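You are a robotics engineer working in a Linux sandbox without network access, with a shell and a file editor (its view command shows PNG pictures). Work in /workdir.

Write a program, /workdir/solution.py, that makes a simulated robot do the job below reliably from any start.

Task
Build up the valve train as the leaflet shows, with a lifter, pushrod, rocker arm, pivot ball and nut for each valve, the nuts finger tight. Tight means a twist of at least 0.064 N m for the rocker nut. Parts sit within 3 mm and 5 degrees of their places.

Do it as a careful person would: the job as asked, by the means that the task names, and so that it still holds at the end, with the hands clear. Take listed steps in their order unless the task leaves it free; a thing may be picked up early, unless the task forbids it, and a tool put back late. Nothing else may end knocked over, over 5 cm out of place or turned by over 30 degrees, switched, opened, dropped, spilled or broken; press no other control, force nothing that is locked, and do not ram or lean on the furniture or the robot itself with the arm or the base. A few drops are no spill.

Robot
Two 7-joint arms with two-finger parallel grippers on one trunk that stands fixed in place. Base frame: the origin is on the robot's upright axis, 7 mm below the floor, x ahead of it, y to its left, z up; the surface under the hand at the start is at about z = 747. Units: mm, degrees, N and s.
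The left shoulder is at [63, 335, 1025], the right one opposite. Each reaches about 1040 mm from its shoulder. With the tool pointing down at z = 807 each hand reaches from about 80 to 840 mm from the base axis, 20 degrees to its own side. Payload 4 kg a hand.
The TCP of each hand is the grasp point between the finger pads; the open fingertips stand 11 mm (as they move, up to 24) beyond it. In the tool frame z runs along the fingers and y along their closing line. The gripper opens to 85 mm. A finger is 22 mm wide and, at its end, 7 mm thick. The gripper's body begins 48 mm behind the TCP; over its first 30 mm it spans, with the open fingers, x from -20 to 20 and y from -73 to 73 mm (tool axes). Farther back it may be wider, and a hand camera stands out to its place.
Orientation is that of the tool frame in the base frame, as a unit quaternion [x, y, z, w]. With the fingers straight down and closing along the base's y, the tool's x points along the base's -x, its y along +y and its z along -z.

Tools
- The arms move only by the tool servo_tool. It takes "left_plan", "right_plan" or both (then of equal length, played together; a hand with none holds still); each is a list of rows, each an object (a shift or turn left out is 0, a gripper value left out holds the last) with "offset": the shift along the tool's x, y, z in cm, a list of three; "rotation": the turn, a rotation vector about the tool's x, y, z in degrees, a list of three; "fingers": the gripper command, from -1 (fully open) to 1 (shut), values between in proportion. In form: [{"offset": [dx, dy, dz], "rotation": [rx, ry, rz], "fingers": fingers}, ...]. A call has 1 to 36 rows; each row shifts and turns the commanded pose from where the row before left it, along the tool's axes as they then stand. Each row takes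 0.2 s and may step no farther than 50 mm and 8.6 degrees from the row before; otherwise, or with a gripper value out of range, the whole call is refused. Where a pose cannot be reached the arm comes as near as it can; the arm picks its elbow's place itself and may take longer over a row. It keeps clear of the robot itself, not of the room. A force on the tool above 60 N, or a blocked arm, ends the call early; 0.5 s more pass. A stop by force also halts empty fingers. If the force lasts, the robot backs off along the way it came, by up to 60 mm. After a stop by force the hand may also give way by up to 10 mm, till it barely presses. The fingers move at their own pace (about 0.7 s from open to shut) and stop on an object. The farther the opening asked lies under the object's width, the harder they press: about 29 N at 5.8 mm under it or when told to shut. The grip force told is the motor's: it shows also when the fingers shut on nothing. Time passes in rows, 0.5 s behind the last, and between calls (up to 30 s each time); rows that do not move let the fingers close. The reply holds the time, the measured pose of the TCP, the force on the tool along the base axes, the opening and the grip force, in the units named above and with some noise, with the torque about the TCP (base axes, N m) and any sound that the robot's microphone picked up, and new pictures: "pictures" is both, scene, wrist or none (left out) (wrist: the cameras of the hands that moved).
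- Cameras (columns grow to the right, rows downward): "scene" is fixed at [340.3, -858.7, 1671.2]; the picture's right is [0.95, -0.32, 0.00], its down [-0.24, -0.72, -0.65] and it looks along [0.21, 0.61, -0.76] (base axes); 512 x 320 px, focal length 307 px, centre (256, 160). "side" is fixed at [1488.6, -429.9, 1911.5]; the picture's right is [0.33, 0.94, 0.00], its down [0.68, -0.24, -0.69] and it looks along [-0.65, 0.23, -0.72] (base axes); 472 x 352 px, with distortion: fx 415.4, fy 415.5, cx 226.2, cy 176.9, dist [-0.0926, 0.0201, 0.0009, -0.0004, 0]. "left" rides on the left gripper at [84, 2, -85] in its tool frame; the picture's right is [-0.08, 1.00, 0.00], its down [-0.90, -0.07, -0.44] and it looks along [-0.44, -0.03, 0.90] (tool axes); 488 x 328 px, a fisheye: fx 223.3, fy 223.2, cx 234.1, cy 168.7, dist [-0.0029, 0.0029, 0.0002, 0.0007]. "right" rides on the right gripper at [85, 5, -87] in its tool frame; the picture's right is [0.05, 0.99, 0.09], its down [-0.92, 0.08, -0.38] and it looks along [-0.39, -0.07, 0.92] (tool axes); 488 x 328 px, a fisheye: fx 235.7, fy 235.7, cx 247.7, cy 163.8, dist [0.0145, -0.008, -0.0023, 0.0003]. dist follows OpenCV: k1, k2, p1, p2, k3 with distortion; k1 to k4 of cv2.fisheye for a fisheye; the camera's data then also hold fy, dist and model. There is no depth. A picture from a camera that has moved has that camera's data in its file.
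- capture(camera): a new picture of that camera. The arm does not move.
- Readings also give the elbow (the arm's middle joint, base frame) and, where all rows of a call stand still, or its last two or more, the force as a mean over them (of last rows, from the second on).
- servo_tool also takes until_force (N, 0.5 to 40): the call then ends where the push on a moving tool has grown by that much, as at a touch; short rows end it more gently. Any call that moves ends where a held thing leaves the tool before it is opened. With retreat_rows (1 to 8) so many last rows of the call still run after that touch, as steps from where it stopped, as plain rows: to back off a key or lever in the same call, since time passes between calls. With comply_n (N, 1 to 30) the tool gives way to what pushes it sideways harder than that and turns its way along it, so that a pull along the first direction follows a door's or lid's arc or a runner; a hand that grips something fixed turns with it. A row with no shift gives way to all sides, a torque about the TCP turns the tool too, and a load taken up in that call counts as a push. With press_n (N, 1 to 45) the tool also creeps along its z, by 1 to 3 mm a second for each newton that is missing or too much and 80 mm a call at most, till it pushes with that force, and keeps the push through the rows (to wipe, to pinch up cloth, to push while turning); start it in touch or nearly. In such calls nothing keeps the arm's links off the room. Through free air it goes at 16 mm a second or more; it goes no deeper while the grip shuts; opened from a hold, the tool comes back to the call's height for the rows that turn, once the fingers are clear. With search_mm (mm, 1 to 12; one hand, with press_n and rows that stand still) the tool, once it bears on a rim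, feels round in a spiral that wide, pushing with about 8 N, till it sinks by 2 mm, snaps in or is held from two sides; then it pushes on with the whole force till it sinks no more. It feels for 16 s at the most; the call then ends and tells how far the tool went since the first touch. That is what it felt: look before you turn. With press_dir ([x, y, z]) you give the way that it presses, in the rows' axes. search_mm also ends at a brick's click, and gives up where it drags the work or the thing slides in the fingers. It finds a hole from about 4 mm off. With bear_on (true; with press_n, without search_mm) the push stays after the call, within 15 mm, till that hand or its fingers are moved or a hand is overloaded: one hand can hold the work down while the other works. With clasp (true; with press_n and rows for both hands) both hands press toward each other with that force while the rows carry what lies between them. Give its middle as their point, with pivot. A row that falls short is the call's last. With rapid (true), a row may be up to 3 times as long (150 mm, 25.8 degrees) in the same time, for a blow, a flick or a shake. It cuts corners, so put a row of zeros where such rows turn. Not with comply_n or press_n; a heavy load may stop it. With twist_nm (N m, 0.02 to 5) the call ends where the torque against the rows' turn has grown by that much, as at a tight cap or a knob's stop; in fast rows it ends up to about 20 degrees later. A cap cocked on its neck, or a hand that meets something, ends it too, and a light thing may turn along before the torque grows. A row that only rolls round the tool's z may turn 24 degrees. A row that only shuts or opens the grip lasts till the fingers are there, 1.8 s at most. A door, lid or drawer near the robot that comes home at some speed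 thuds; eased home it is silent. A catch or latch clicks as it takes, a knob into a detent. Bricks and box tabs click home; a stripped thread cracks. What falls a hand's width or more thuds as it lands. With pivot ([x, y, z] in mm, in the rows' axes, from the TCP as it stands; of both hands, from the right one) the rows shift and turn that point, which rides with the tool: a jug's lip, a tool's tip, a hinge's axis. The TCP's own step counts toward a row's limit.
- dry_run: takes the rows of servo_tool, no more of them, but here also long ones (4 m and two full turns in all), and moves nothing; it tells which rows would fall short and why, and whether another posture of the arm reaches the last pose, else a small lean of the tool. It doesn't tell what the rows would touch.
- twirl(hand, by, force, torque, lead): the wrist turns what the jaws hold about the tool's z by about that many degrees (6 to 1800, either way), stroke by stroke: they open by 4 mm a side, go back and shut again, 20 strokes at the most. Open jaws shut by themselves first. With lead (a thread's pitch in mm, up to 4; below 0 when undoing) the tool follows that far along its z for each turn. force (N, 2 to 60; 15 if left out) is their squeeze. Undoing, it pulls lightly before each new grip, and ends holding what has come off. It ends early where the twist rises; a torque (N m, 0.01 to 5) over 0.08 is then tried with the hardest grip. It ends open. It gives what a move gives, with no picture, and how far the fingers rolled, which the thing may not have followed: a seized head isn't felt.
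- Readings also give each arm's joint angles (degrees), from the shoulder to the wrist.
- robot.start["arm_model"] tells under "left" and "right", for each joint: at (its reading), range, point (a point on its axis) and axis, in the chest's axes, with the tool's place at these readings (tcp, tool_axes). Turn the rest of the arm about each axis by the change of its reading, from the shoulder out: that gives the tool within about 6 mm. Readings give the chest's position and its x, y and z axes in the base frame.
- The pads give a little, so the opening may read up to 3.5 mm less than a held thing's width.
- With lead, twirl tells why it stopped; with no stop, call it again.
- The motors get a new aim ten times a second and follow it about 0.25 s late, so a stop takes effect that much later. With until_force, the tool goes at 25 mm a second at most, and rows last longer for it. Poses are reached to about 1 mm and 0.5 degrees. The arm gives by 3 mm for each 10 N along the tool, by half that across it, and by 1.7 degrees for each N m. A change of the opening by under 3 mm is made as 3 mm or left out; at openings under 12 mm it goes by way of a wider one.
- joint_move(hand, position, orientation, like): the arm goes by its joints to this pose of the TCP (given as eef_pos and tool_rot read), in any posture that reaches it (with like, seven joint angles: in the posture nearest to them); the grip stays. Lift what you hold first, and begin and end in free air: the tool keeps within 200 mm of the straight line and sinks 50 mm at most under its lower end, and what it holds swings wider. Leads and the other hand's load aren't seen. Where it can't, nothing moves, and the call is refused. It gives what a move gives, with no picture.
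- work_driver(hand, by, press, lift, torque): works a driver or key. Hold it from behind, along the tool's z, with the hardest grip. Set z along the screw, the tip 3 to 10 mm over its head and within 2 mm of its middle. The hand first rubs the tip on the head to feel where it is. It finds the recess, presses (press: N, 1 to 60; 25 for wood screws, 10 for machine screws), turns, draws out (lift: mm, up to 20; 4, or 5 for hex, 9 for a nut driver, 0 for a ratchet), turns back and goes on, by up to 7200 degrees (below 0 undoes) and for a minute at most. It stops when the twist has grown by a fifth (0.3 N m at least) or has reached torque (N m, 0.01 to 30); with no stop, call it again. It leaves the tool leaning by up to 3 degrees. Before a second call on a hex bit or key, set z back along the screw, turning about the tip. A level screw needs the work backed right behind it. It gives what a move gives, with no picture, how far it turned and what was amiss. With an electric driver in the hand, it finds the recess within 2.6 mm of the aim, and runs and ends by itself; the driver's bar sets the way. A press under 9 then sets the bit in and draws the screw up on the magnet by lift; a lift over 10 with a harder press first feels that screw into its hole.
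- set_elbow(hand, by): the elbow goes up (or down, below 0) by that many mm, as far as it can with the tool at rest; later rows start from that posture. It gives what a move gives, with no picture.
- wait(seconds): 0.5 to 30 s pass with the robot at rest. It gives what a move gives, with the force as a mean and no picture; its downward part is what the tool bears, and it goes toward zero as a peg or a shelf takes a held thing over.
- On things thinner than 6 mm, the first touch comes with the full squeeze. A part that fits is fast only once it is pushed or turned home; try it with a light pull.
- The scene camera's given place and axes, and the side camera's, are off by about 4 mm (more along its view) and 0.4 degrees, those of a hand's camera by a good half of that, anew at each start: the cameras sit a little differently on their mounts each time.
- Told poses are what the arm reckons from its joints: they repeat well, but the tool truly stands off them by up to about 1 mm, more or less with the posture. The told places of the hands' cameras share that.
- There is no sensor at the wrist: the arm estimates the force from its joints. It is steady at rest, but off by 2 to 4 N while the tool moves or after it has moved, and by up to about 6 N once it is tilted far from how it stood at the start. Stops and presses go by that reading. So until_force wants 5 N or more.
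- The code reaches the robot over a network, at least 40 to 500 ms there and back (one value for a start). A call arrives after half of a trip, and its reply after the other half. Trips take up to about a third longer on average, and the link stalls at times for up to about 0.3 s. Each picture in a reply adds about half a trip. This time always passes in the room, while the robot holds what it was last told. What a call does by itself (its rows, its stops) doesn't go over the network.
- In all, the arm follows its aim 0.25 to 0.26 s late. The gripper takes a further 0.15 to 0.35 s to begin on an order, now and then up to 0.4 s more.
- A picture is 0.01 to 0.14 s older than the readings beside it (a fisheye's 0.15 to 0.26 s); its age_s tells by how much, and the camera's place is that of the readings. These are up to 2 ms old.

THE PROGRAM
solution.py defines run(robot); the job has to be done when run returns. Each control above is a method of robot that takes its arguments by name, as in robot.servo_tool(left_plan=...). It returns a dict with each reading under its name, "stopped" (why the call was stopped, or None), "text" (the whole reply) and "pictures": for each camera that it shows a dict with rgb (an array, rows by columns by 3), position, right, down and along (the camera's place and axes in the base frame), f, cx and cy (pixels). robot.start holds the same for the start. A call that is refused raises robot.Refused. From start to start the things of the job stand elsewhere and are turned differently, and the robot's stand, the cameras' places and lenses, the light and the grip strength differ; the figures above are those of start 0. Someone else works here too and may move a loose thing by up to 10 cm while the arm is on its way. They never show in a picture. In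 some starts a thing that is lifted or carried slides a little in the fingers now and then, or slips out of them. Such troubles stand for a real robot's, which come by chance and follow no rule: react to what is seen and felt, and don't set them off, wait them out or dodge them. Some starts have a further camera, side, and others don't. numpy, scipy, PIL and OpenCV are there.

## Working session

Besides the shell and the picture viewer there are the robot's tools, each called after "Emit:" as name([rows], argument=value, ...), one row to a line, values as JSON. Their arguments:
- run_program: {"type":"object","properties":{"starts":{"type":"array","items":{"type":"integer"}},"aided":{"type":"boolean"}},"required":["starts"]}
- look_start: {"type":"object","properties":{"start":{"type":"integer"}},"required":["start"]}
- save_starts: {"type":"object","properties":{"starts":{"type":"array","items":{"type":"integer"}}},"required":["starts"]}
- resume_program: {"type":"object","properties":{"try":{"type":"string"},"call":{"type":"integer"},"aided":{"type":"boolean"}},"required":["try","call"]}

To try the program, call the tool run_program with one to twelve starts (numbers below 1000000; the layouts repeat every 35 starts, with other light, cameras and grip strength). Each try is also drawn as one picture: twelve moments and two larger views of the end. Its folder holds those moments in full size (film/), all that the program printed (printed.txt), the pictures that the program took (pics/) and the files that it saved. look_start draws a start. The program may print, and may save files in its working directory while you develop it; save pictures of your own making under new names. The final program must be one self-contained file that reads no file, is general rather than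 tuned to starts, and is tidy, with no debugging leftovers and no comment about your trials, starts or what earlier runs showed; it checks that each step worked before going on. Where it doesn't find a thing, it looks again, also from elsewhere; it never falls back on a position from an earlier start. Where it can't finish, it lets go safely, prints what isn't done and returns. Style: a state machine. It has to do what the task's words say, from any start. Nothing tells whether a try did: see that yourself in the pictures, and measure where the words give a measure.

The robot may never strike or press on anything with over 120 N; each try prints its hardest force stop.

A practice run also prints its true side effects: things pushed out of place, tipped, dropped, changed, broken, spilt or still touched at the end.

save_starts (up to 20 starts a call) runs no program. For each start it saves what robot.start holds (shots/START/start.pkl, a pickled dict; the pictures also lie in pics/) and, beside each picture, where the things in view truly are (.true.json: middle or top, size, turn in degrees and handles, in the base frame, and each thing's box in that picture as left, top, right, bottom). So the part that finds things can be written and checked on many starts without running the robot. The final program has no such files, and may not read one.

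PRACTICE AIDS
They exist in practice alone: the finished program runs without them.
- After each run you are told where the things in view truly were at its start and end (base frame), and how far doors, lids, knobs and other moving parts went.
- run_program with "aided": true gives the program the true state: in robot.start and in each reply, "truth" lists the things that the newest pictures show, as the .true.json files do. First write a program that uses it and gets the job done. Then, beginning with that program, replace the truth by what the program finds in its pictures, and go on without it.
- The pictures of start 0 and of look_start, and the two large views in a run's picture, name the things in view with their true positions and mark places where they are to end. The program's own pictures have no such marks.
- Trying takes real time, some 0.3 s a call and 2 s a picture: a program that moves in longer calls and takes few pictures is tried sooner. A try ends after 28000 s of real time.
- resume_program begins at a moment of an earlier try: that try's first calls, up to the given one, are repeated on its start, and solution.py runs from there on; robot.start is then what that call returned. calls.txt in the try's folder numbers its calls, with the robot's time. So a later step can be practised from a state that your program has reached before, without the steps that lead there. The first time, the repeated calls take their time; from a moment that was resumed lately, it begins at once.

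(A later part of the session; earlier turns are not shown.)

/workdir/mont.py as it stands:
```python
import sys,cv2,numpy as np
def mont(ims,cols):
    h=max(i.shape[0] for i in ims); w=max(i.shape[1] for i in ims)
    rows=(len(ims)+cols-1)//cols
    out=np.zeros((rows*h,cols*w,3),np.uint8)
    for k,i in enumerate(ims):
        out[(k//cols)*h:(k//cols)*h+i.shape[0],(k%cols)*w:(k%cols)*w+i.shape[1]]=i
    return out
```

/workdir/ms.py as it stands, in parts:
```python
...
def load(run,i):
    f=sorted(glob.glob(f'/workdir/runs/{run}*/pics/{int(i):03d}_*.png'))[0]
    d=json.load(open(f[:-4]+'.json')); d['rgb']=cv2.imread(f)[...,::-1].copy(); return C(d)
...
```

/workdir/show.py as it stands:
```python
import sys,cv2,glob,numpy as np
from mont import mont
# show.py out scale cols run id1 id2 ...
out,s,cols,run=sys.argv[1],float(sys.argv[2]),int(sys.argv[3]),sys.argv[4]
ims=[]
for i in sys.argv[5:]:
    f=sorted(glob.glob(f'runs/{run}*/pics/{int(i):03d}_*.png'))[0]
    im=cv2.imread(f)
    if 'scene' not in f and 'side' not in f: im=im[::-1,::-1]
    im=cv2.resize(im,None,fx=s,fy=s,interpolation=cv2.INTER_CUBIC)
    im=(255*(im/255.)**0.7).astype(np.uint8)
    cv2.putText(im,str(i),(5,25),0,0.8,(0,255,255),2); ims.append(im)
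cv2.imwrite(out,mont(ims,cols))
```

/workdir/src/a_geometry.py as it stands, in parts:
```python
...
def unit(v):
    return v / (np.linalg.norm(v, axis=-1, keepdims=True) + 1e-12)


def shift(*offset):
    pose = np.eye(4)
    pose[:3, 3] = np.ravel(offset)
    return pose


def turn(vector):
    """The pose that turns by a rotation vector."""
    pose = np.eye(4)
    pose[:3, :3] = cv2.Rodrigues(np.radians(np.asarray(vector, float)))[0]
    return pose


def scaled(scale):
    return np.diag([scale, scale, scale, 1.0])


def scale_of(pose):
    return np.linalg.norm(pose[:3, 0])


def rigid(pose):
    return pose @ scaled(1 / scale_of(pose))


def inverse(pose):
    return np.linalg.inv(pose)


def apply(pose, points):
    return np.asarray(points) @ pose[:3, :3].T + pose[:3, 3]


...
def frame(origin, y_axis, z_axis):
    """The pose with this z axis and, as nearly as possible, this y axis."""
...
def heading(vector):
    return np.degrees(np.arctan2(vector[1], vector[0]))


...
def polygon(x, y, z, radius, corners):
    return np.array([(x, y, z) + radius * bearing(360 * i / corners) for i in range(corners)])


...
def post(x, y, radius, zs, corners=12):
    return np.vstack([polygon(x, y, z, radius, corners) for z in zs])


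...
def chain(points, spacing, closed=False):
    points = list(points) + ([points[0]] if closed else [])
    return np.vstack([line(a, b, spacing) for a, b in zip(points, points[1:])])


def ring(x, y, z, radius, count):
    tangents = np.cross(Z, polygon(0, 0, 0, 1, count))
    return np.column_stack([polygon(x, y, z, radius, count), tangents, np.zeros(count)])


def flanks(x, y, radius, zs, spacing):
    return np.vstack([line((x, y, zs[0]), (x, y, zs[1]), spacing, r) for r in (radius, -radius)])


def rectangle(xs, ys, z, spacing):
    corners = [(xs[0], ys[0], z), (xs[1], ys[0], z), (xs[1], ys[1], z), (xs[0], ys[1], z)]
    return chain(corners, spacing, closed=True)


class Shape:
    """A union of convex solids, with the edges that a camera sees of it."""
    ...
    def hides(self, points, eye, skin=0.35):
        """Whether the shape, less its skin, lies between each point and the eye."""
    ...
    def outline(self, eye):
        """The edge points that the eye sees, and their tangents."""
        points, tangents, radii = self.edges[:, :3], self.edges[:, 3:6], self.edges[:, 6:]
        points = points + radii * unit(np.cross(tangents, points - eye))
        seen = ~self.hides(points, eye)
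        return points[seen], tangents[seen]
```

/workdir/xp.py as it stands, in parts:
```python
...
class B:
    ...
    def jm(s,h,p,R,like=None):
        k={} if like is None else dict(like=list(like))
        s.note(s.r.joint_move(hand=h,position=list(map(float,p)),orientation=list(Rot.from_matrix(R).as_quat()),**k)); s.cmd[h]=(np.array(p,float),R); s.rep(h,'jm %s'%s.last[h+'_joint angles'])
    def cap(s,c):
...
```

View /workdir/v/a.png

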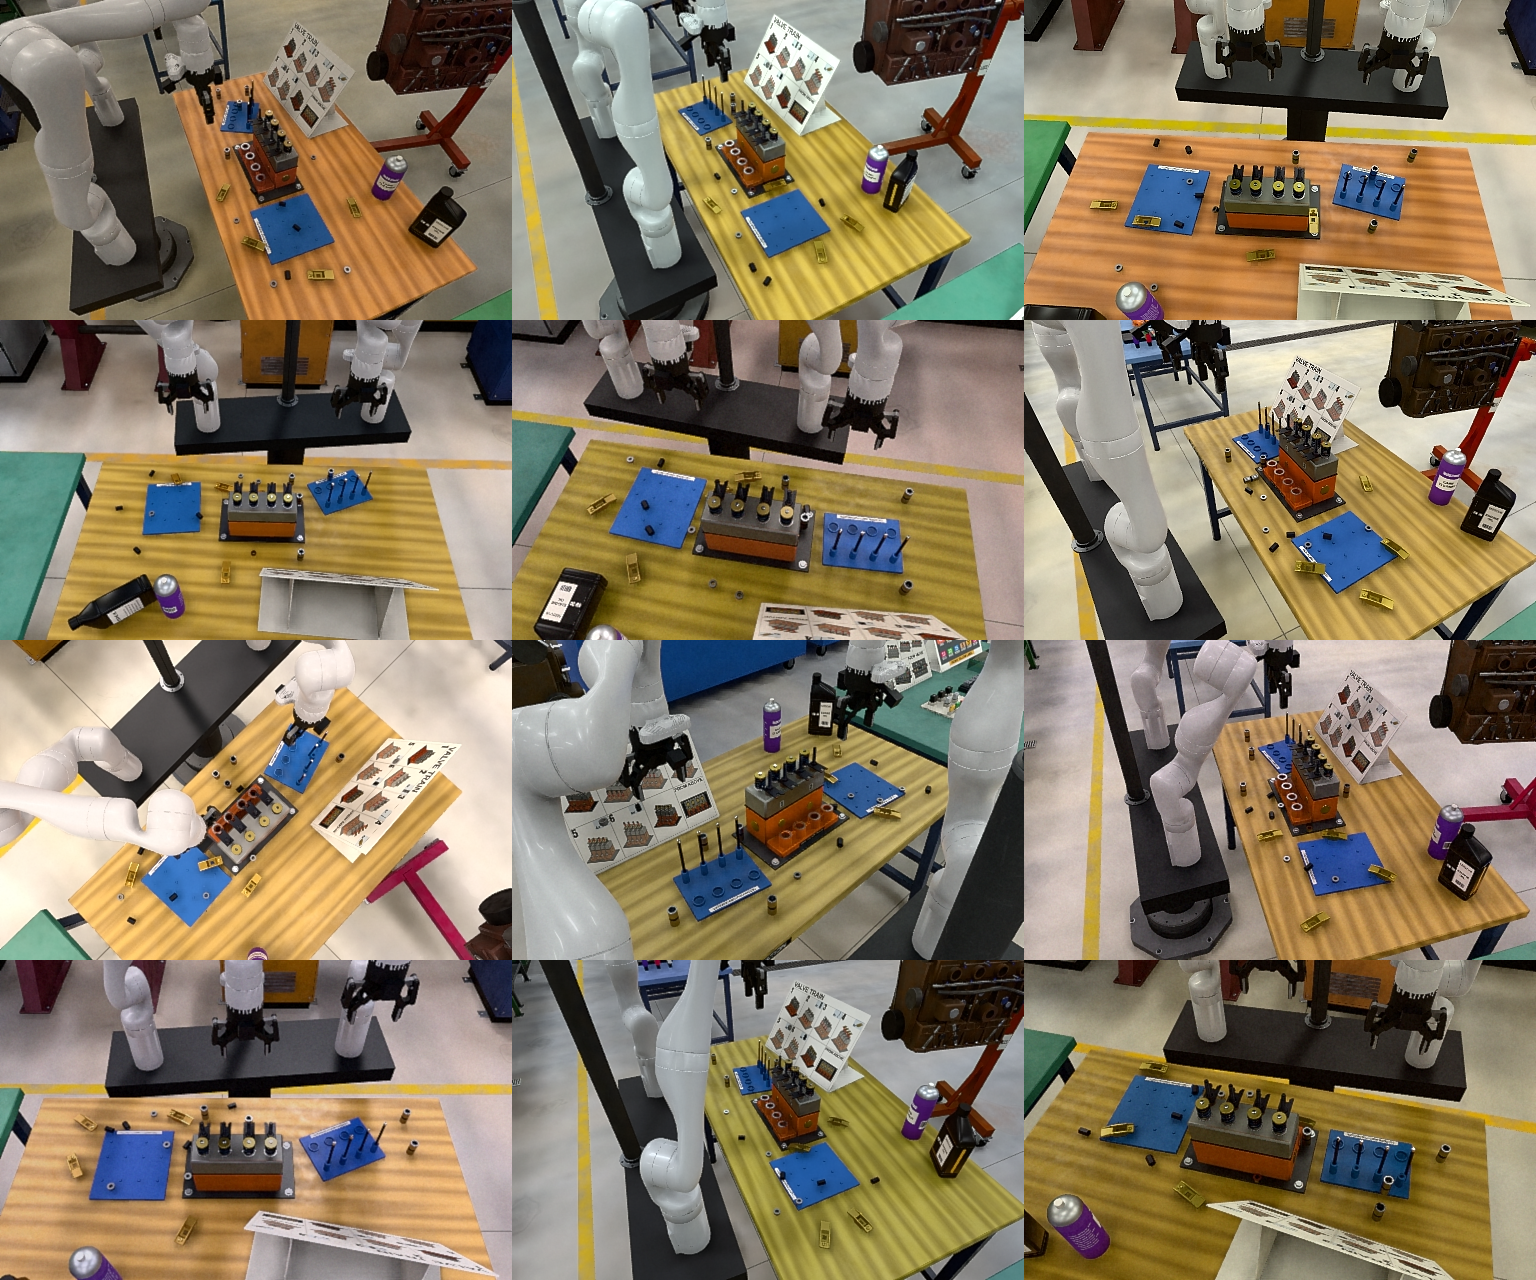

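View /workdir/v/b.png

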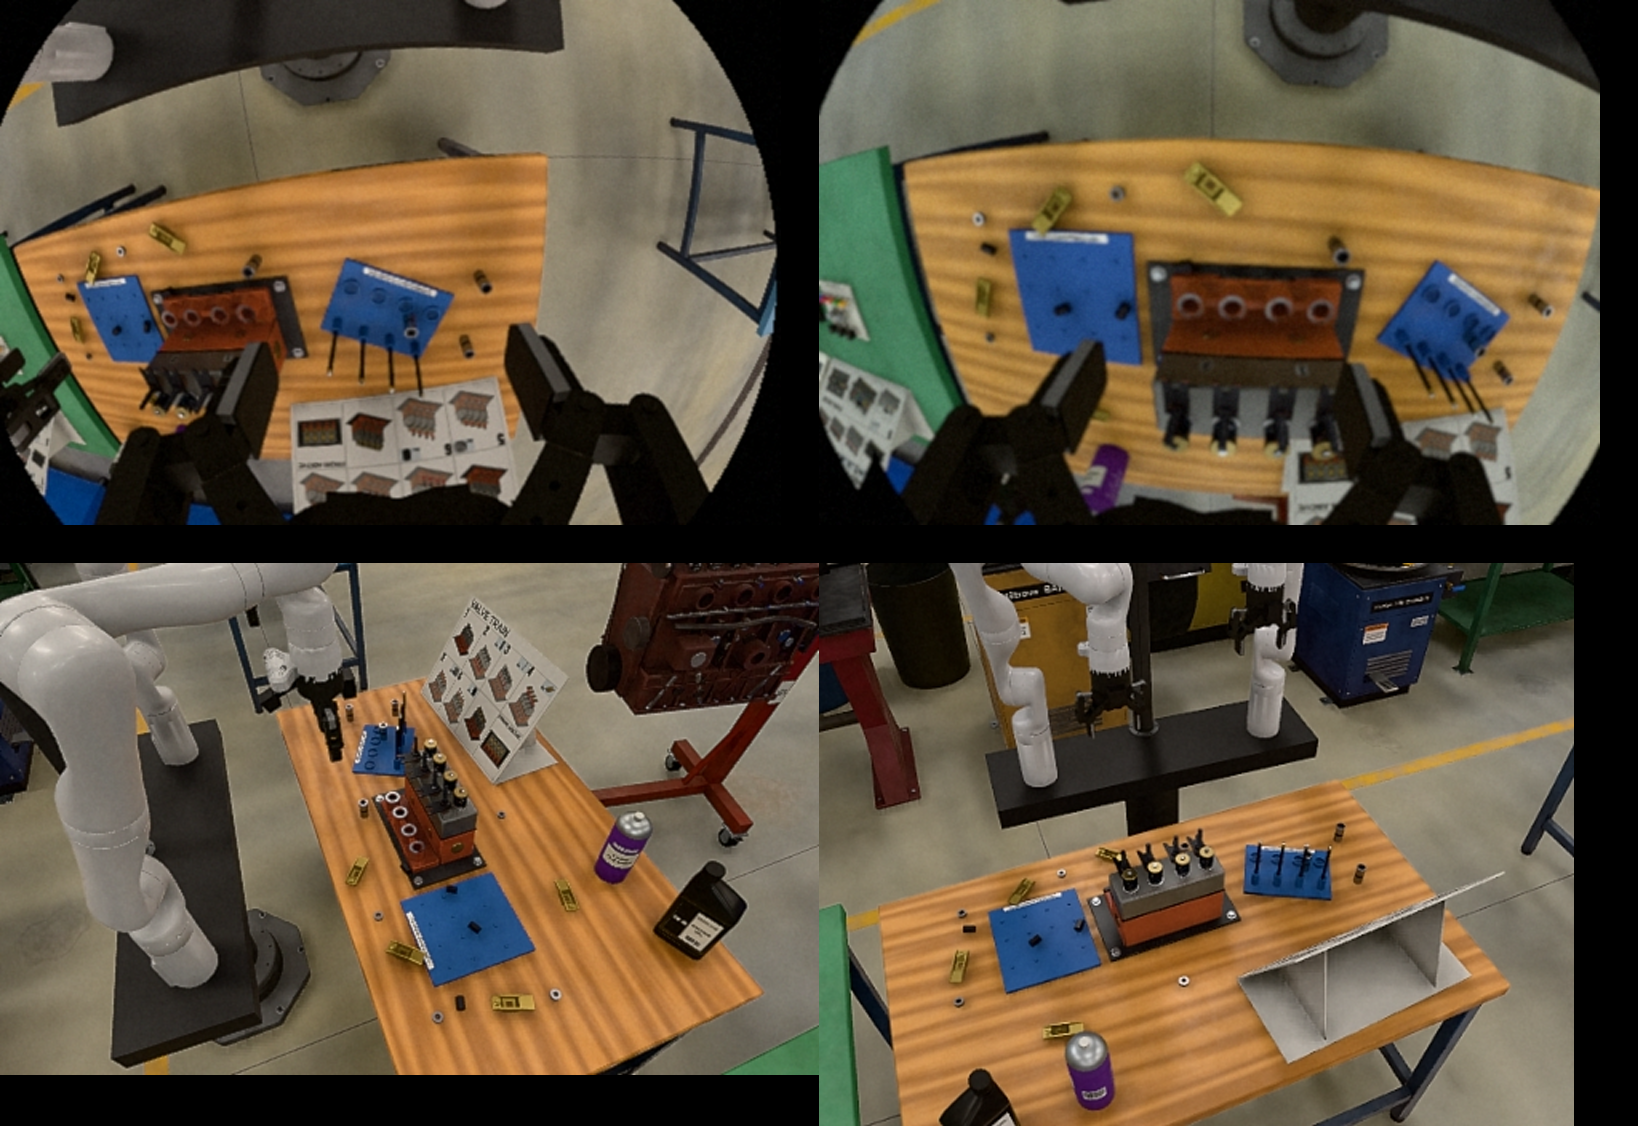

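```bash
cd /workdir && python show.py v/a.png 1.6 2 006 8 11 14 21 16 24 && python - <<'E'
import json,glob,collections
c=collections.Counter()
for i in range(35):
    seen={}
    for f in glob.glob(f'/workdir/shots/{i}/pics/*.true.json'):
        d=json.load(open(f))
        d=d if isinstance(d,list) else d.get('things',d)
        for t in d: seen[(t['name'],tuple(t['centre']))]=t
    for t in seen.values(): c[(t['name'][:12],round(t['tilt']/10)*10)]+=1
print(sorted(c.items())); print(t)
E
```

```text
[(('hydraulic li', 0), 139), (('hydraulic li', 90), 1), (('pivot ball', 0), 128), (('pivot ball', 40), 1), (('pivot ball', 60), 4), (('pivot ball', 90), 2), (('pressed rock', 0), 125), (('pressed rock', 10), 5), (('pressed rock', 20), 10), (('pushrod', 0), 139), (('pushrod', 10), 1), (('rocker nut', 90), 5)]
{'name': 'rocker nut', 'centre': [564.0, -350.0, 744.0], 'size': [17.0, 20.0, 26.0], 'yaw': -55.0, 'tilt': 90, 'foot_top_z': [736.0, 753.0]}
```

View /workdir/v/a.png

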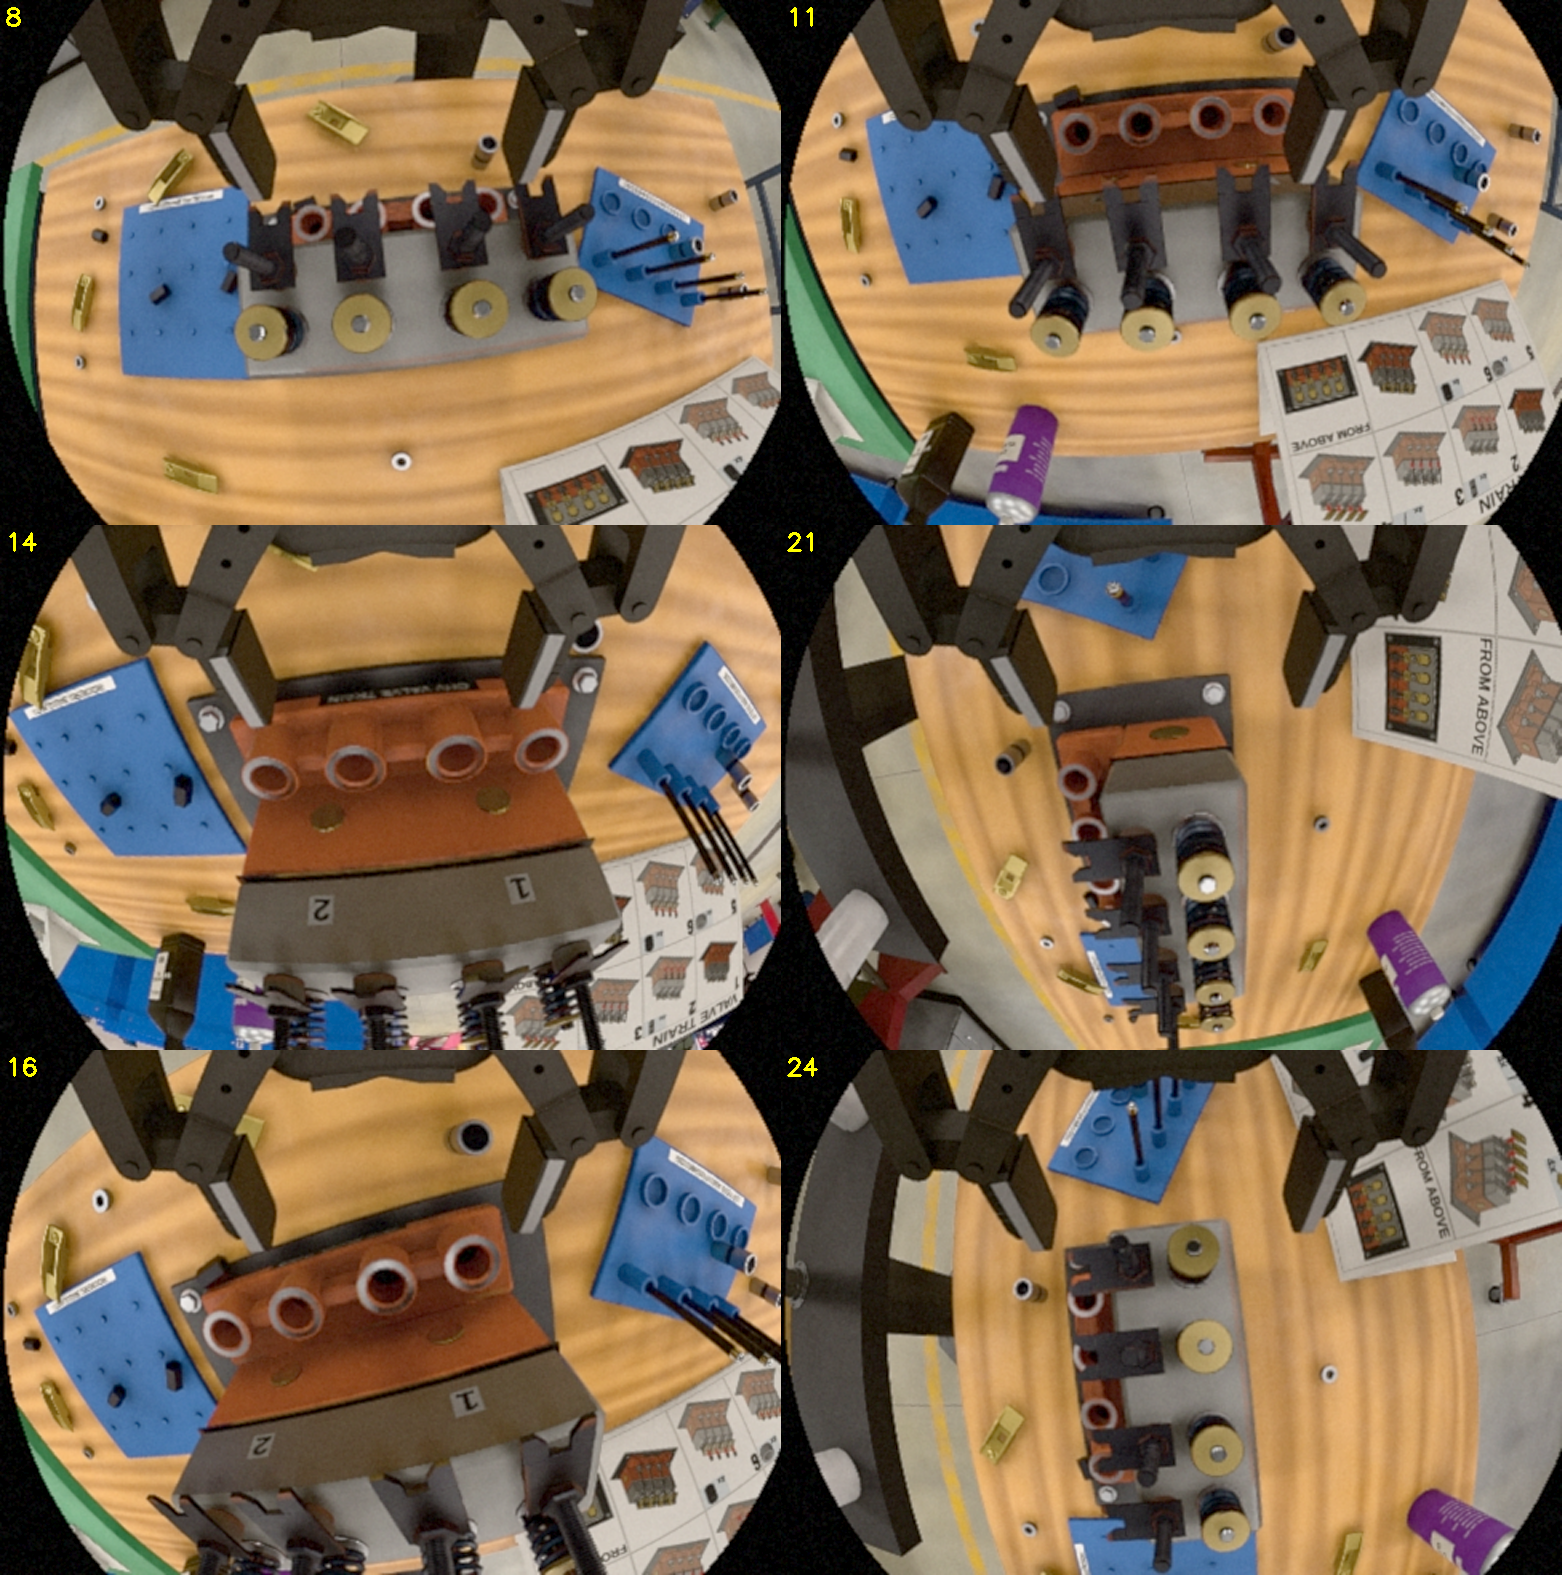

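```bash
cd /workdir && cat > src/b_shapes.py <<'E'
# ---------------------------------------------------------------------------- the engine

# The engine's frame lies on the table midway between the studs; x runs from bores to valves.
VALVE_YS = (-81.5, -28.8, 28.8, 81.5)
BORE_X, BORE_TOP, STUD_TOP, SPRING_X = -60.0, 61.0, 228.0, 36.4
PLATE = ((-93, 85), (-148, 148), (0, 8))
SHELF = ((-82, -16), (-109, 109), (8, 20))
BLOCK = ((-16, 65), (-109, 109), (8, 97))
HEAD = ((-16, 65), (-109, 109), (97, 158))


def engine_shape():
    solids = [box(*PLATE), box(*SHELF), box(*BLOCK), box(*HEAD), box((-66, -54), (-81, 81), (20, 50))]
    edges = [rectangle(*PLATE[:2], 8, 12)]
    for y in VALVE_YS:
        solids += [post(BORE_X, y, 16.5, (20, BORE_TOP)), post(0, y, 13, (158, 170), 8),
                   box((-37, 12), (y - 13, y + 13), (170, 173)), post(0, y, 4.7, (173, STUD_TOP), 8),
                   post(SPRING_X, y, 14.5, (158, 199))]
        edges += [ring(BORE_X, y, BORE_TOP, 16.5, 16), ring(SPRING_X, y, 199, 14.5, 20),
                  flanks(0, y, 4.7, (190, 226), 6),
                  chain([(-36, y - 13, 173), (12, y - 13, 173), (12, y + 13, 173), (-36, y + 13, 173)], 8)]
    return Shape(solids, edges)


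def faces(xs, ys, zs, spacing):
    """Points spread over the top and the sides of a box."""
    limits = (xs, ys, zs)
    inner = [np.arange(a + (b - a) % spacing / 2, b, spacing) for a, b in limits]
    return np.vstack([box(*inner[:axis], limits[axis][axis == 2:], *inner[axis + 1:]) for axis in range(3)])


def engine_colours():
    """Points on the engine and on the wood about it, with their usual colours."""
    wood = box((-125, -105, 100, 125), range(-140, 141, 35), (0,))
    rims = np.vstack([polygon(SPRING_X, y, 199, 9, 4) for y in VALVE_YS])
    groups = [(faces(*PLATE, 22), (50, 48, 48)), (faces(*SHELF, 24), (125, 48, 22)),
              (faces(*BLOCK, 24), (135, 50, 20)), (faces(*HEAD, 22), (90, 84, 74)), (wood, (190, 140, 70)),
              (box((-24, -10, 4), VALVE_YS, (173,)), (35, 33, 33)), (rims, (160, 135, 65))]
    return np.vstack([p for p, _ in groups]), np.vstack([np.tile(c, (len(p), 1)) for p, c in groups])


ENGINE = engine_shape()

E
cat > src/c_vision.py <<'E'
# ---------------------------------------------------------------------------- pictures


def nudge(values):
    """The pose made of a shift and a rotation vector."""
    return shift(values[:3]) @ turn(values[3:6])


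@dataclass
class Mount:
    """How a camera truly sits against its told place, in its own axes."""
    error: np.ndarray = field(default_factory=lambda: np.zeros(6))


class View:
    """A picture with its camera."""

    def __init__(self, picture, mount):
        self.rgb = np.asarray(picture["rgb"], np.float32)
        self.mount = mount
        self.told = frame(picture["position"], picture["down"], picture["along"])
        self.focal = np.array([picture["f"], picture.get("fy", picture["f"])])
        self.centre = np.array([picture["cx"], picture["cy"]])
        self.fisheye = picture.get("model") == "fisheye"
        self.distortion = np.asarray(picture.get("dist", np.zeros(4)))[:4 if self.fisheye else 2]
        rows, columns = np.indices(self.rgb.shape[:2])
        off_axis = np.hypot(columns - self.centre[0], rows - self.centre[1]) / self.focal[0]
        self.clear = (off_axis < (1.06 if self.fisheye else np.inf)).astype(np.uint8)

    @property
    def pose(self):
        return self.told @ nudge(self.mount.error)

    def lens(self, points):
        """The pixels of points given in the camera's frame."""
        radius = np.hypot(points[..., 0], points[..., 1]) + 1e-9
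        ideal = np.arctan2(radius, points[..., 2])
        if not self.fisheye:
            ideal = np.tan(np.minimum(ideal, 1.0))
        bent = ideal * np.polyval([*self.distortion[::-1], 1], ideal ** 2)
        return points[..., :2] * (bent / radius)[..., None] * self.focal + self.centre

    def project(self, points):
        return self.lens(apply(inverse(self.pose), points))

    def sample(self, pixels, image=None):
        """The image's values at these pixels, and whether the pixels show the room."""
        image = self.rgb if image is None else image
        shape = pixels.shape[:-1]
        grid = pixels.reshape(-1, shape[-1], 2).astype(np.float32)
        values = cv2.remap(image, grid, None, cv2.INTER_LINEAR, borderMode=cv2.BORDER_REPLICATE)
        clear = cv2.remap(self.clear, grid, None, cv2.INTER_NEAREST)
        return values.reshape(shape + image.shape[2:]), clear.reshape(shape) > 0


def match_edges(view, shape, placing, reach):
    """Looks for the shape's edges within so many pixels of where they should show.

    Gives the miss of each in pixels, its weight, and how it depends on the placing's entries.
    """
    points, tangents = shape.outline(inverse(placing)[:3, 3])
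    if not len(points):
        return np.zeros(0), np.zeros(0), np.zeros((0, 12))
    seen = apply(placing, points)
    pixels = view.lens(seen)
    slopes = (view.lens(seen[:, None] + 0.1 * np.eye(3)) - pixels[:, None]) / 0.1
    along = unit(np.einsum("nij,ni->nj", slopes, tangents @ placing[:3, :3].T))
    across = along[:, ::-1] * (1, -1)
    steps = np.arange(-reach - 1.5, reach + 1.6, 0.5)
    strip = pixels[:, None] + steps[:, None] * across[:, None]
    colours, clear = view.sample(np.stack([strip + side * along[:, None] for side in (-1, 0, 1)], 1))
    profile = colours.mean(1)
    contrast = np.linalg.norm(profile[:, 4:] + profile[:, 3:-1] - profile[:, 1:-3] - profile[:, :-4], axis=2)
    steps = steps[2:-2]
    before, here, after = contrast[:, :-2], contrast[:, 1:-1], contrast[:, 2:]
    merit = here * (here >= before) * (here > after) * np.exp(-(steps[1:-1] / reach) ** 2)
    pick = np.arange(len(points)), merit.argmax(1)
    before, here, after = before[pick], here[pick], after[pick]
    miss = steps[1:-1][pick[1]] + np.clip(0.25 * (before - after) / (before - 2 * here + after - 1e-6), -0.3, 0.3)
    weight = clear.all((1, 2)) * (merit[pick] > 0) * here ** 2 / (here ** 2 + 40 ** 2)
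    pull = np.einsum("nij,nj->ni", slopes, across)
    terms = pull[:, :, None] * np.column_stack([points, np.ones(len(points))])[:, None]
    return miss, weight, terms.reshape(-1, 12)


def align(sights, values, leeway, reaches, expected=0.0):
    """Adjusts values until the shapes lie on the edges in the pictures.

    sights(values) lists (view, shape, the shape's pose in that camera's frame); leeway is how
    far each value may be expected to stray.
    """
    values, leeway = np.array(values, float), np.array(leeway, float)
    for reach in reaches:
        current = sights(values)
        probes = [sights(values + 1e-3 * step) for step in np.eye(len(values))]
        stiffness, push = np.diag(leeway ** -2.0), (expected - values) / leeway ** 2
        rows, misses, weights = [], [], []
        for i, (view, shape, placing) in enumerate(current):
            miss, weight, terms = match_edges(view, shape, placing, reach)
            rates = np.array([(probe[i][2] - placing)[:3].ravel() / 1e-3 for probe in probes])
            rows.append(terms @ rates.T)
            misses.append(miss)
            weights.append(weight)
        rows, misses, weights = np.vstack(rows), np.concatenate(misses), np.concatenate(weights)
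        step = np.zeros(len(values))
        for tolerance in (1.0, 0.5, 0.3, 0.3):
            trust = weights / (1 + ((misses - rows @ step) / (tolerance * reach)) ** 2) ** 2
            step = np.linalg.solve(stiffness + rows.T @ (rows * trust[:, None]), push + rows.T @ (trust * misses))
        values += step
    return values


def spot_engine(views, table_z):
    """The rough pose of the engine: where its colours fit the pictures best."""
    points, colours = engine_colours()
    usual = np.log(colours + 20.0)

    def scores(pose, offsets):
        total = np.zeros(len(offsets))
        for view in views:
            shown = ~ENGINE.hides(points, apply(inverse(pose), view.pose[:3, 3]))
            found, clear = view.sample(view.project(apply(pose, points[shown]) + offsets[:, None]))
            share = clear[..., None] / (clear.sum(1)[:, None, None] + 1e-6)
            a, b = (c - (c * share).sum(1, keepdims=True) for c in (np.log(found + 20), usual[shown][None]))
            a, b = (c - 0.6 * c.mean(2, keepdims=True) for c in (a, b))
            spread = np.sqrt((a * a * share).sum((1, 2)) * (b * b * share).sum((1, 2))) + 0.01
            total += clear.mean(1) * (a * b * share).sum((1, 2)) / spread
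        return total

    def best(poses, offsets):
        rated = [(scores(pose, offsets), pose) for pose in poses]
        values, pose = max(rated, key=lambda pair: pair[0].max())
        return shift(offsets[values.argmax()]) @ pose, values.max()

    cells = [shift(x, y, table_z) @ turn(yaw * Z)
             for x in range(350, 851, 150) for y in range(-600, 601, 150) for yaw in range(-45, 46, 15)]
    pose, _ = best(cells, box(range(-60, 66, 25), range(-60, 66, 25), (0,)))
    close = [pose @ turn(yaw * Z) @ scaled(scale) for yaw in range(-12, 13, 3) for scale in (0.93, 1, 1.07)]
    return best(close, box(range(-20, 21, 5), range(-20, 21, 5), (-10, 0, 10)))

E
cat > build.py <<'E'
import glob,sys
def source(): return ''.join(open(f).read()+'\n' for f in sorted(glob.glob('/workdir/src/[a-z]_*.py'))).rstrip('\n')+'\n'
if __name__=='__main__':
    open('/workdir/lib.py','w').write(source())
E
cat > dv.py <<'E'
"""dev helpers"""
import pickle,glob,json,time,sys,os
import build; open('/workdir/lib.py','w').write(build.source())
from lib import *
from mont import mont
np.set_printoptions(precision=2,suppress=True,linewidth=190)
def start(i): return pickle.load(open(f'/workdir/shots/{i}/start.pkl','rb'))
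def draw(view,items,s=2,g=.7,centre=None,half=None,size=None):
    im=view.rgb[...,::-1]; o=np.zeros(2)
    im=im*(0.6+0.4*view.clear[...,None]).astype(np.float32)
    if centre is not None:
        c=np.round(view.project(np.array(centre,float))); o=c-half; s=size/(2*half)
        im=cv2.warpAffine(im,np.array([[1,0,-o[0]],[0,1,-o[1]]]),(2*half,2*half))
    im=cv2.resize(im,None,fx=s,fy=s,interpolation=cv2.INTER_CUBIC); im=(255*(np.clip(im,0,255)/255.)**g).astype(np.uint8).copy()
    for k,it in enumerate(items):
        shape,pose=it[:2]; col=it[2] if len(it)>2 else (0,255,0)
        p=shape.outline(apply(inverse(pose),view.pose[:3,3]))[0] if hasattr(shape,'outline') else shape
        for uv in view.project(apply(pose,p)):
            q=(uv-o+.5)*s-.5
            if np.abs(q).max()<1e4: cv2.circle(im,(int(round(q[0])),int(round(q[1]))),1,col,-1)
    return im
def label(im,t): cv2.putText(im,str(t),(3,14),0,.45,(0,0,0),3); cv2.putText(im,str(t),(3,14),0,.45,(0,255,255),1); return im
E
cat > t1.py <<'E'
from dv import *
ims=[];out={}
for i in range(35):
    d=start(i); V={k:View(p,Mount()) for k,p in d['pictures'].items()}
    t=time.time(); E,sc=spot_engine([V[k] for k in('scene','left','right')],740); 
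    print(i,E[:3,3],round(heading(E[:3,0])),round(scale_of(E),2),round(sc,2),round(time.time()-t,1),list(V),np.array(d['left_eef_pos']).round(),np.array(d['right_eef_pos']).round(),d['chest position'])
    out[i]=E
    ims+=[label(draw(V['scene'],[(ENGINE,E)],centre=apply(E,[0,0,100]),half=64,size=220),i)]
cv2.imwrite('v/a.png',mont(ims,7)); pickle.dump(out,open('coarse.pkl','wb'))
E
python t1.py
```

```text
0 [ 625. -165.  740.] 3 1.0 1.94 2.6 ['scene', 'right', 'left', 'side'] [ 344.  152. 1195.] [ 418. -193. 1117.] [0.1, 0.0, 1024.7]
1 [ 470. -105.  750.] 0 0.93 2.18 2.5 ['scene', 'right', 'left', 'side'] [ 357.  118. 1185.] [ 344. -152. 1181.] [-0.1, 0.2, 1024.8]
2 [600. -90. 740.] 3 0.93 2.11 2.5 ['scene', 'right', 'left', 'side'] [ 426.  176. 1081.] [ 437. -142. 1086.] [0.1, -0.0, 1024.8]
3 [ 525. -155.  740.] -6 0.93 2.11 2.5 ['scene', 'right', 'left', 'side'] [ 447.  107. 1133.] [ 413. -354. 1147.] [-0.2, -0.0, 1024.7]
4 [465. -55. 750.] 3 1.0 2.11 2.5 ['scene', 'right', 'left', 'side'] [ 434.  153. 1108.] [ 351. -135. 1185.] [0.1, -0.1, 1024.7]
5 [540. -70. 730.] -3 1.07 2.2 2.5 ['scene', 'right', 'left', 'side'] [ 390.  244. 1174.] [ 369.  -77. 1160.] [0.0, -0.0, 1024.9]
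6 [510. 255. 750.] 6 1.0 1.87 2.7 ['scene', 'right', 'left', 'side'] [ 422.  459. 1104.] [ 374.   46. 1070.] [0.1, -0.0, 1024.8]
7 [ 625. -165.  750.] -6 1.07 2.1 2.6 ['scene', 'right', 'left', 'side'] [ 349.  140. 1160.] [ 342. -157. 1203.] [-0.0, 0.1, 1024.7]
8 [ 500. -190.  730.] -3 1.0 1.77 2.6 ['scene', 'right', 'left', 'side'] [ 454.   76. 1060.] [ 448. -307. 1089.] [0.0, 0.0, 1024.9]
9 [465.  20. 740.] 0 1.0 1.92 2.6 ['scene', 'right', 'left', 'side'] [ 387.  456. 1114.] [ 376.  -15. 1137.] [0.1, -0.1, 1024.8]
10 [580.   0. 740.] 3 0.93 1.85 2.6 ['scene', 'right', 'left', 'side'] [ 457.  294. 1074.] [ 370.  -68. 1168.] [0.1, -0.1, 1024.9]
11 [490.  -5. 750.] 0 1.0 1.74 2.5 ['scene', 'right', 'left', 'side'] [ 388.  247. 1147.] [ 374.  -42. 1074.] [-0.0, -0.1, 1024.9]
12 [ 545. -365.  750.] 0 1.0 2.08 2.5 ['scene', 'right', 'left', 'side'] [ 543.   -1. 1067.] [ 408. -427. 1090.] [-0.1, 0.1, 1024.8]
13 [690. -10. 740.] -3 1.0 1.97 2.6 ['scene', 'right', 'left', 'side'] [ 400.  226. 1145.] [ 442. -127. 1128.] [-0.2, -0.1, 1024.9]
14 [ 660. -120.  730.] 6 1.07 1.98 2.6 ['scene', 'right', 'left', 'side'] [ 362.  104. 1149.] [ 372. -270. 1198.] [-0.0, 0.0, 1024.8]
15 [515.  20. 730.] -3 0.93 2.02 2.5 ['scene', 'right', 'left', 'side'] [ 457.  408. 1135.] [ 376.  -30. 1056.] [0.2, 0.2, 1024.7]
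16 [ 505. -215.  740.] -3 1.0 2.27 2.6 ['scene', 'right', 'left', 'side'] [ 456.   60. 1173.] [ 383. -256. 1185.] [-0.0, -0.0, 1024.8]
17 [485. -50. 740.] 0 1.07 2.12 2.6 ['scene', 'right', 'left', 'side'] [ 375.  267. 1163.] [ 451.  -88. 1067.] [0.1, 0.1, 1024.8]
18 [520. -10. 750.] 6 1.07 2.09 2.6 ['scene', 'right', 'left', 'side'] [ 382.  256. 1166.] [ 360. -109. 1147.] [0.1, 0.1, 1024.9]
19 [540. 100. 750.] -6 0.93 2.09 2.6 ['scene', 'right', 'left', 'side'] [ 435.  327. 1147.] [ 372.  -53. 1172.] [0.0, 0.1, 1024.8]
20 [500. -65. 750.] -6 0.93 1.82 2.7 ['scene', 'right', 'left', 'side'] [ 395.  235. 1167.] [ 375.  -32. 1071.] [-0.1, -0.1, 1024.7]
21 [ 470. -155.  750.] -3 1.0 2.05 2.7 ['scene', 'right', 'left', 'side'] [ 338.  164. 1189.] [ 348. -144. 1195.] [0.2, -0.1, 1024.7]
22 [ 560. -170.  750.] 3 0.93 2.06 2.6 ['scene', 'right', 'left', 'side'] [ 393.  238. 1175.] [ 431. -160. 1148.] [-0.0, -0.1, 1024.7]
23 [ 590. -225.  740.] -3 0.93 2.34 2.5 ['scene', 'right', 'left', 'side'] [ 356.  121. 1172.] [ 408. -213. 1099.] [0.0, 0.1, 1024.7]
24 [ 505. -185.  750.] 3 0.93 2.2 2.6 ['scene', 'right', 'left', 'side'] [ 432.  158. 1129.] [ 405. -218. 1166.] [0.2, -0.2, 1024.8]
25 [460.  45. 750.] 0 0.93 2.03 2.6 ['scene', 'right', 'left', 'side'] [ 371.  271. 1128.] [ 452.  -83. 1092.] [0.1, 0.1, 1024.8]
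26 [565.  -5. 730.] 0 1.0 2.24 2.6 ['scene', 'right', 'left', 'side'] [ 377.  263. 1165.] [ 374.  -39. 1062.] [0.1, 0.0, 1024.6]
27 [465.  -5. 750.] 3 0.93 2.13 2.6 ['scene', 'right', 'left', 'side'] [ 349.  416. 1178.] [ 372.   54. 1167.] [-0.0, 0.1, 1024.8]
28 [ 505. -180.  740.] 3 1.07 2.1 2.7 ['scene', 'right', 'left', 'side'] [ 456.   56. 1145.] [ 377. -264. 1143.] [0.1, -0.0, 1024.6]
29 [510. -80. 730.] -3 1.0 1.79 2.6 ['scene', 'right', 'left', 'side'] [ 404.  219. 1123.] [ 443. -123. 1075.] [0.0, -0.1, 1024.8]
30 [605. -90. 750.] 6 1.0 2.06 2.7 ['scene', 'right', 'left', 'side'] [ 407.  214. 1174.] [ 450.  -95. 1100.] [0.1, -0.1, 1024.8]
31 [ 535. -115.  740.] -3 1.0 2.35 2.7 ['scene', 'right', 'left', 'side'] [ 395.  235. 1184.] [ 443. -125. 1127.] [-0.0, -0.0, 1024.8]
32 [500.   5. 750.] 6 1.0 2.11 2.8 ['scene', 'right', 'left', 'side'] [ 360.  286. 1166.] [ 437. -142. 1109.] [-0.2, -0.1, 1024.7]
33 [515. -35. 750.] -3 0.93 2.3 2.8 ['scene', 'right', 'left', 'side'] [ 329.  182. 1195.] [ 417. -194. 1131.] [0.0, 0.1, 1024.7]
34 [ 480. -105.  750.] -3 1.07 2.07 2.7 ['scene', 'right', 'left', 'side'] [ 414.  199. 1093.] [ 369.  -72. 1157.] [-0.1, -0.1, 1024.9]
```

View /workdir/v/a.png

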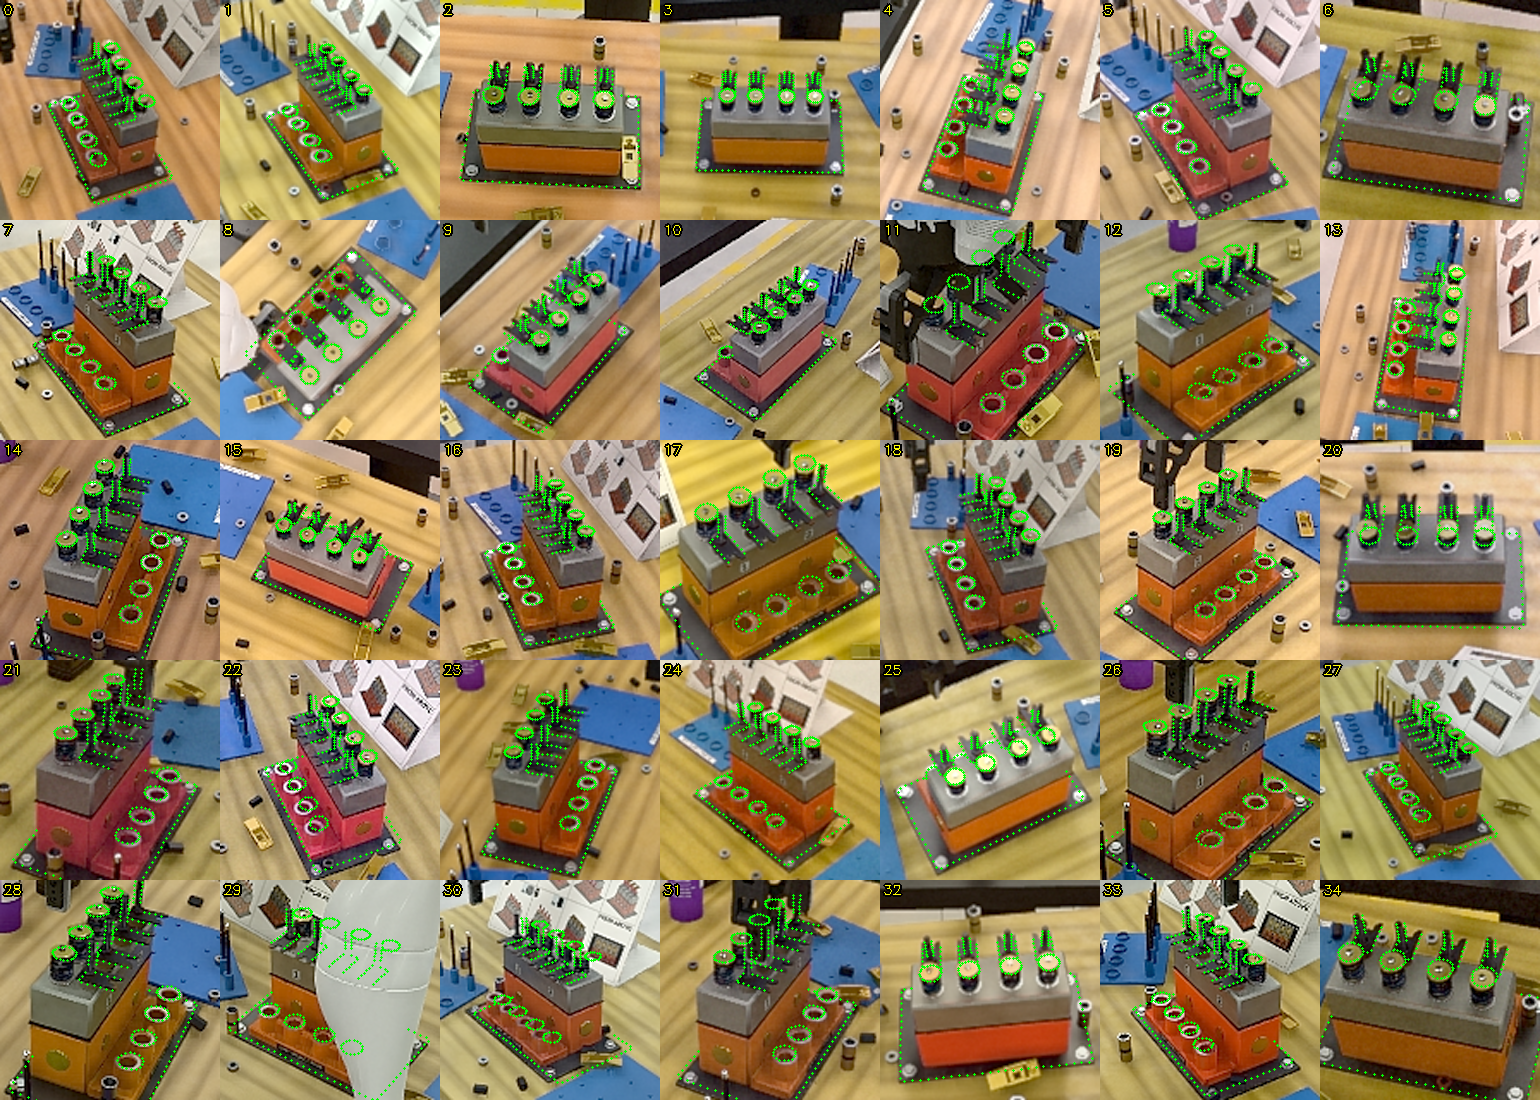

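```bash
cd /workdir && cat >> dv.py <<'E'
def truth(i):
    seen={}
    for f in glob.glob(f'/workdir/shots/{i}/pics/*.true.json'):
        d=json.load(open(f)); d=d if isinstance(d,list) else d.get('things',d)
        for t in d: seen[(t['name'],tuple(t['centre']))]=t
    return list(seen.values())
E
cat > t2.py <<'E'
from dv import *
C=pickle.load(open('coarse.pkl','rb'))
xs=np.arange(-350,560,1.);ys=np.arange(750,-750,-1.)
acc=[];P=[]
for i in range(35):
    E=rigid(C[i]); d=start(i); T=truth(i); E[2,3]=min(t['foot_top_z'][0] for t in T)
    v=View(d['pictures']['side'],Mount())
    G=np.stack(np.broadcast_arrays(xs[::-1,None],ys[None],0.),-1)
    im,_=v.sample(v.project(apply(E,G))); acc.append(im.astype(np.uint8))
    for t in T: P.append((t['name'][:3],apply(inverse(E),t['centre'])))
im=np.mean(acc,0)[...,::-1].astype(np.uint8).copy()
for n,p in P: cv2.circle(im,(int(750-p[1]),int(559-p[0])),3,dict(hyd=(0,0,255),piv=(255,255,255),pre=(0,255,0),pus=(0,0,0),roc=(255,0,255))[n],-1)
for x in range(-300,560,100): cv2.putText(im,str(x),(0,559-x),0,.5,(0,0,0))
for y in range(-700,750,100): cv2.putText(im,'|'+str(y),(750-y,900),0,.5,(0,0,0))
cv2.imwrite('v/a.png',im)
for n in ('hyd','piv','pre','pus'):
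    q=np.array([p for m,p in P if m==n]); print(n,q.min(0),q.max(0))
L=pickle.load(open(glob.glob('runs/008*/log.pkl')[0],'rb'))
pq=None
for r in L:
    if 'right_eef_pos' in r:
        for h in('left','right'):
            q=np.array(r[h+'_joint angles'])
            if pq is None: pq={}
            if h not in pq or np.abs(q-pq[h]).max()>12:
                print(h[0],np.array(r[h+'_eef_pos']).round(),q); pq[h]=q
E
python t2.py | head -60
```

```text
hyd [-218.89 -104.87   15.  ] [166.97 480.48  45.  ]
piv [-225.   -484.07    5.  ] [231.32 139.8   24.  ]
pre [-216.   -502.84    8.  ] [239.04 129.48  28.  ]
pus [-114.21  175.     74.  ] [118.9 412.   92. ]
l [ 344.  152. 1195.] [ 31.4   3.8  -0.5  75.1   0.1 101.2 148. ]
r [ 418. -193. 1117.] [-22.4  17.2 -59.5  81.8  14.8  89.2 143.9]
r [ 430. -420. 1000.] [ 11.2  13.5  31.6 101.6  -7.9  67.3  22.6]
l [478. -66. 881.] [58.  36.   4.2 95.8 34.7 36.9 98.9]
l [479.  20. 980.] [ 48.6  20.3   0.4 101.5  30.6  42.8 111.8]
l [607.  59. 952.] [ 28.8  34.   -4.4  80.8  17.1  49.6 138.5]
l [ 499.   20. 1002.] [ 39.1  23.3  -5.6  89.1  19.8  54.8 126.3]
l [560. -82. 985.] [ 41.6  42.3  -6.9  57.7  17.   71.  127.4]
l [580. -80. 961.] [ 37.2  50.2  -8.5  45.   11.3  80.2 133.8]
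l [ 583.  -80. 1010.] [ 37.4  51.8  -8.9  32.6  10.9  91.8 135.3]
l [ 399.  149. 1050.] [ 16.   11.7 -14.3  92.9   2.6  75.8 149.3]
l [ 400.  250. 1050.] [  7.4   6.6  -6.3  98.8   0.7  74.8 136. ]
l [ 600.   80. 1000.] [-26.1  58.4 -37.4  84.9 -56.2  64.3 128.2]
r [ 424. -226.  826.] [ 22.7  28.5   9.9 117.1  -8.9  35.3  44.2]
r [ 425. -227. 1054.] [25.5 10.1 12.6 94.1 -2.8 76.3 38.3]
r [ 620.  -80. 1004.] [ 31.6  45.7  21.   46.5 -15.1  89.9 -14.2]
```

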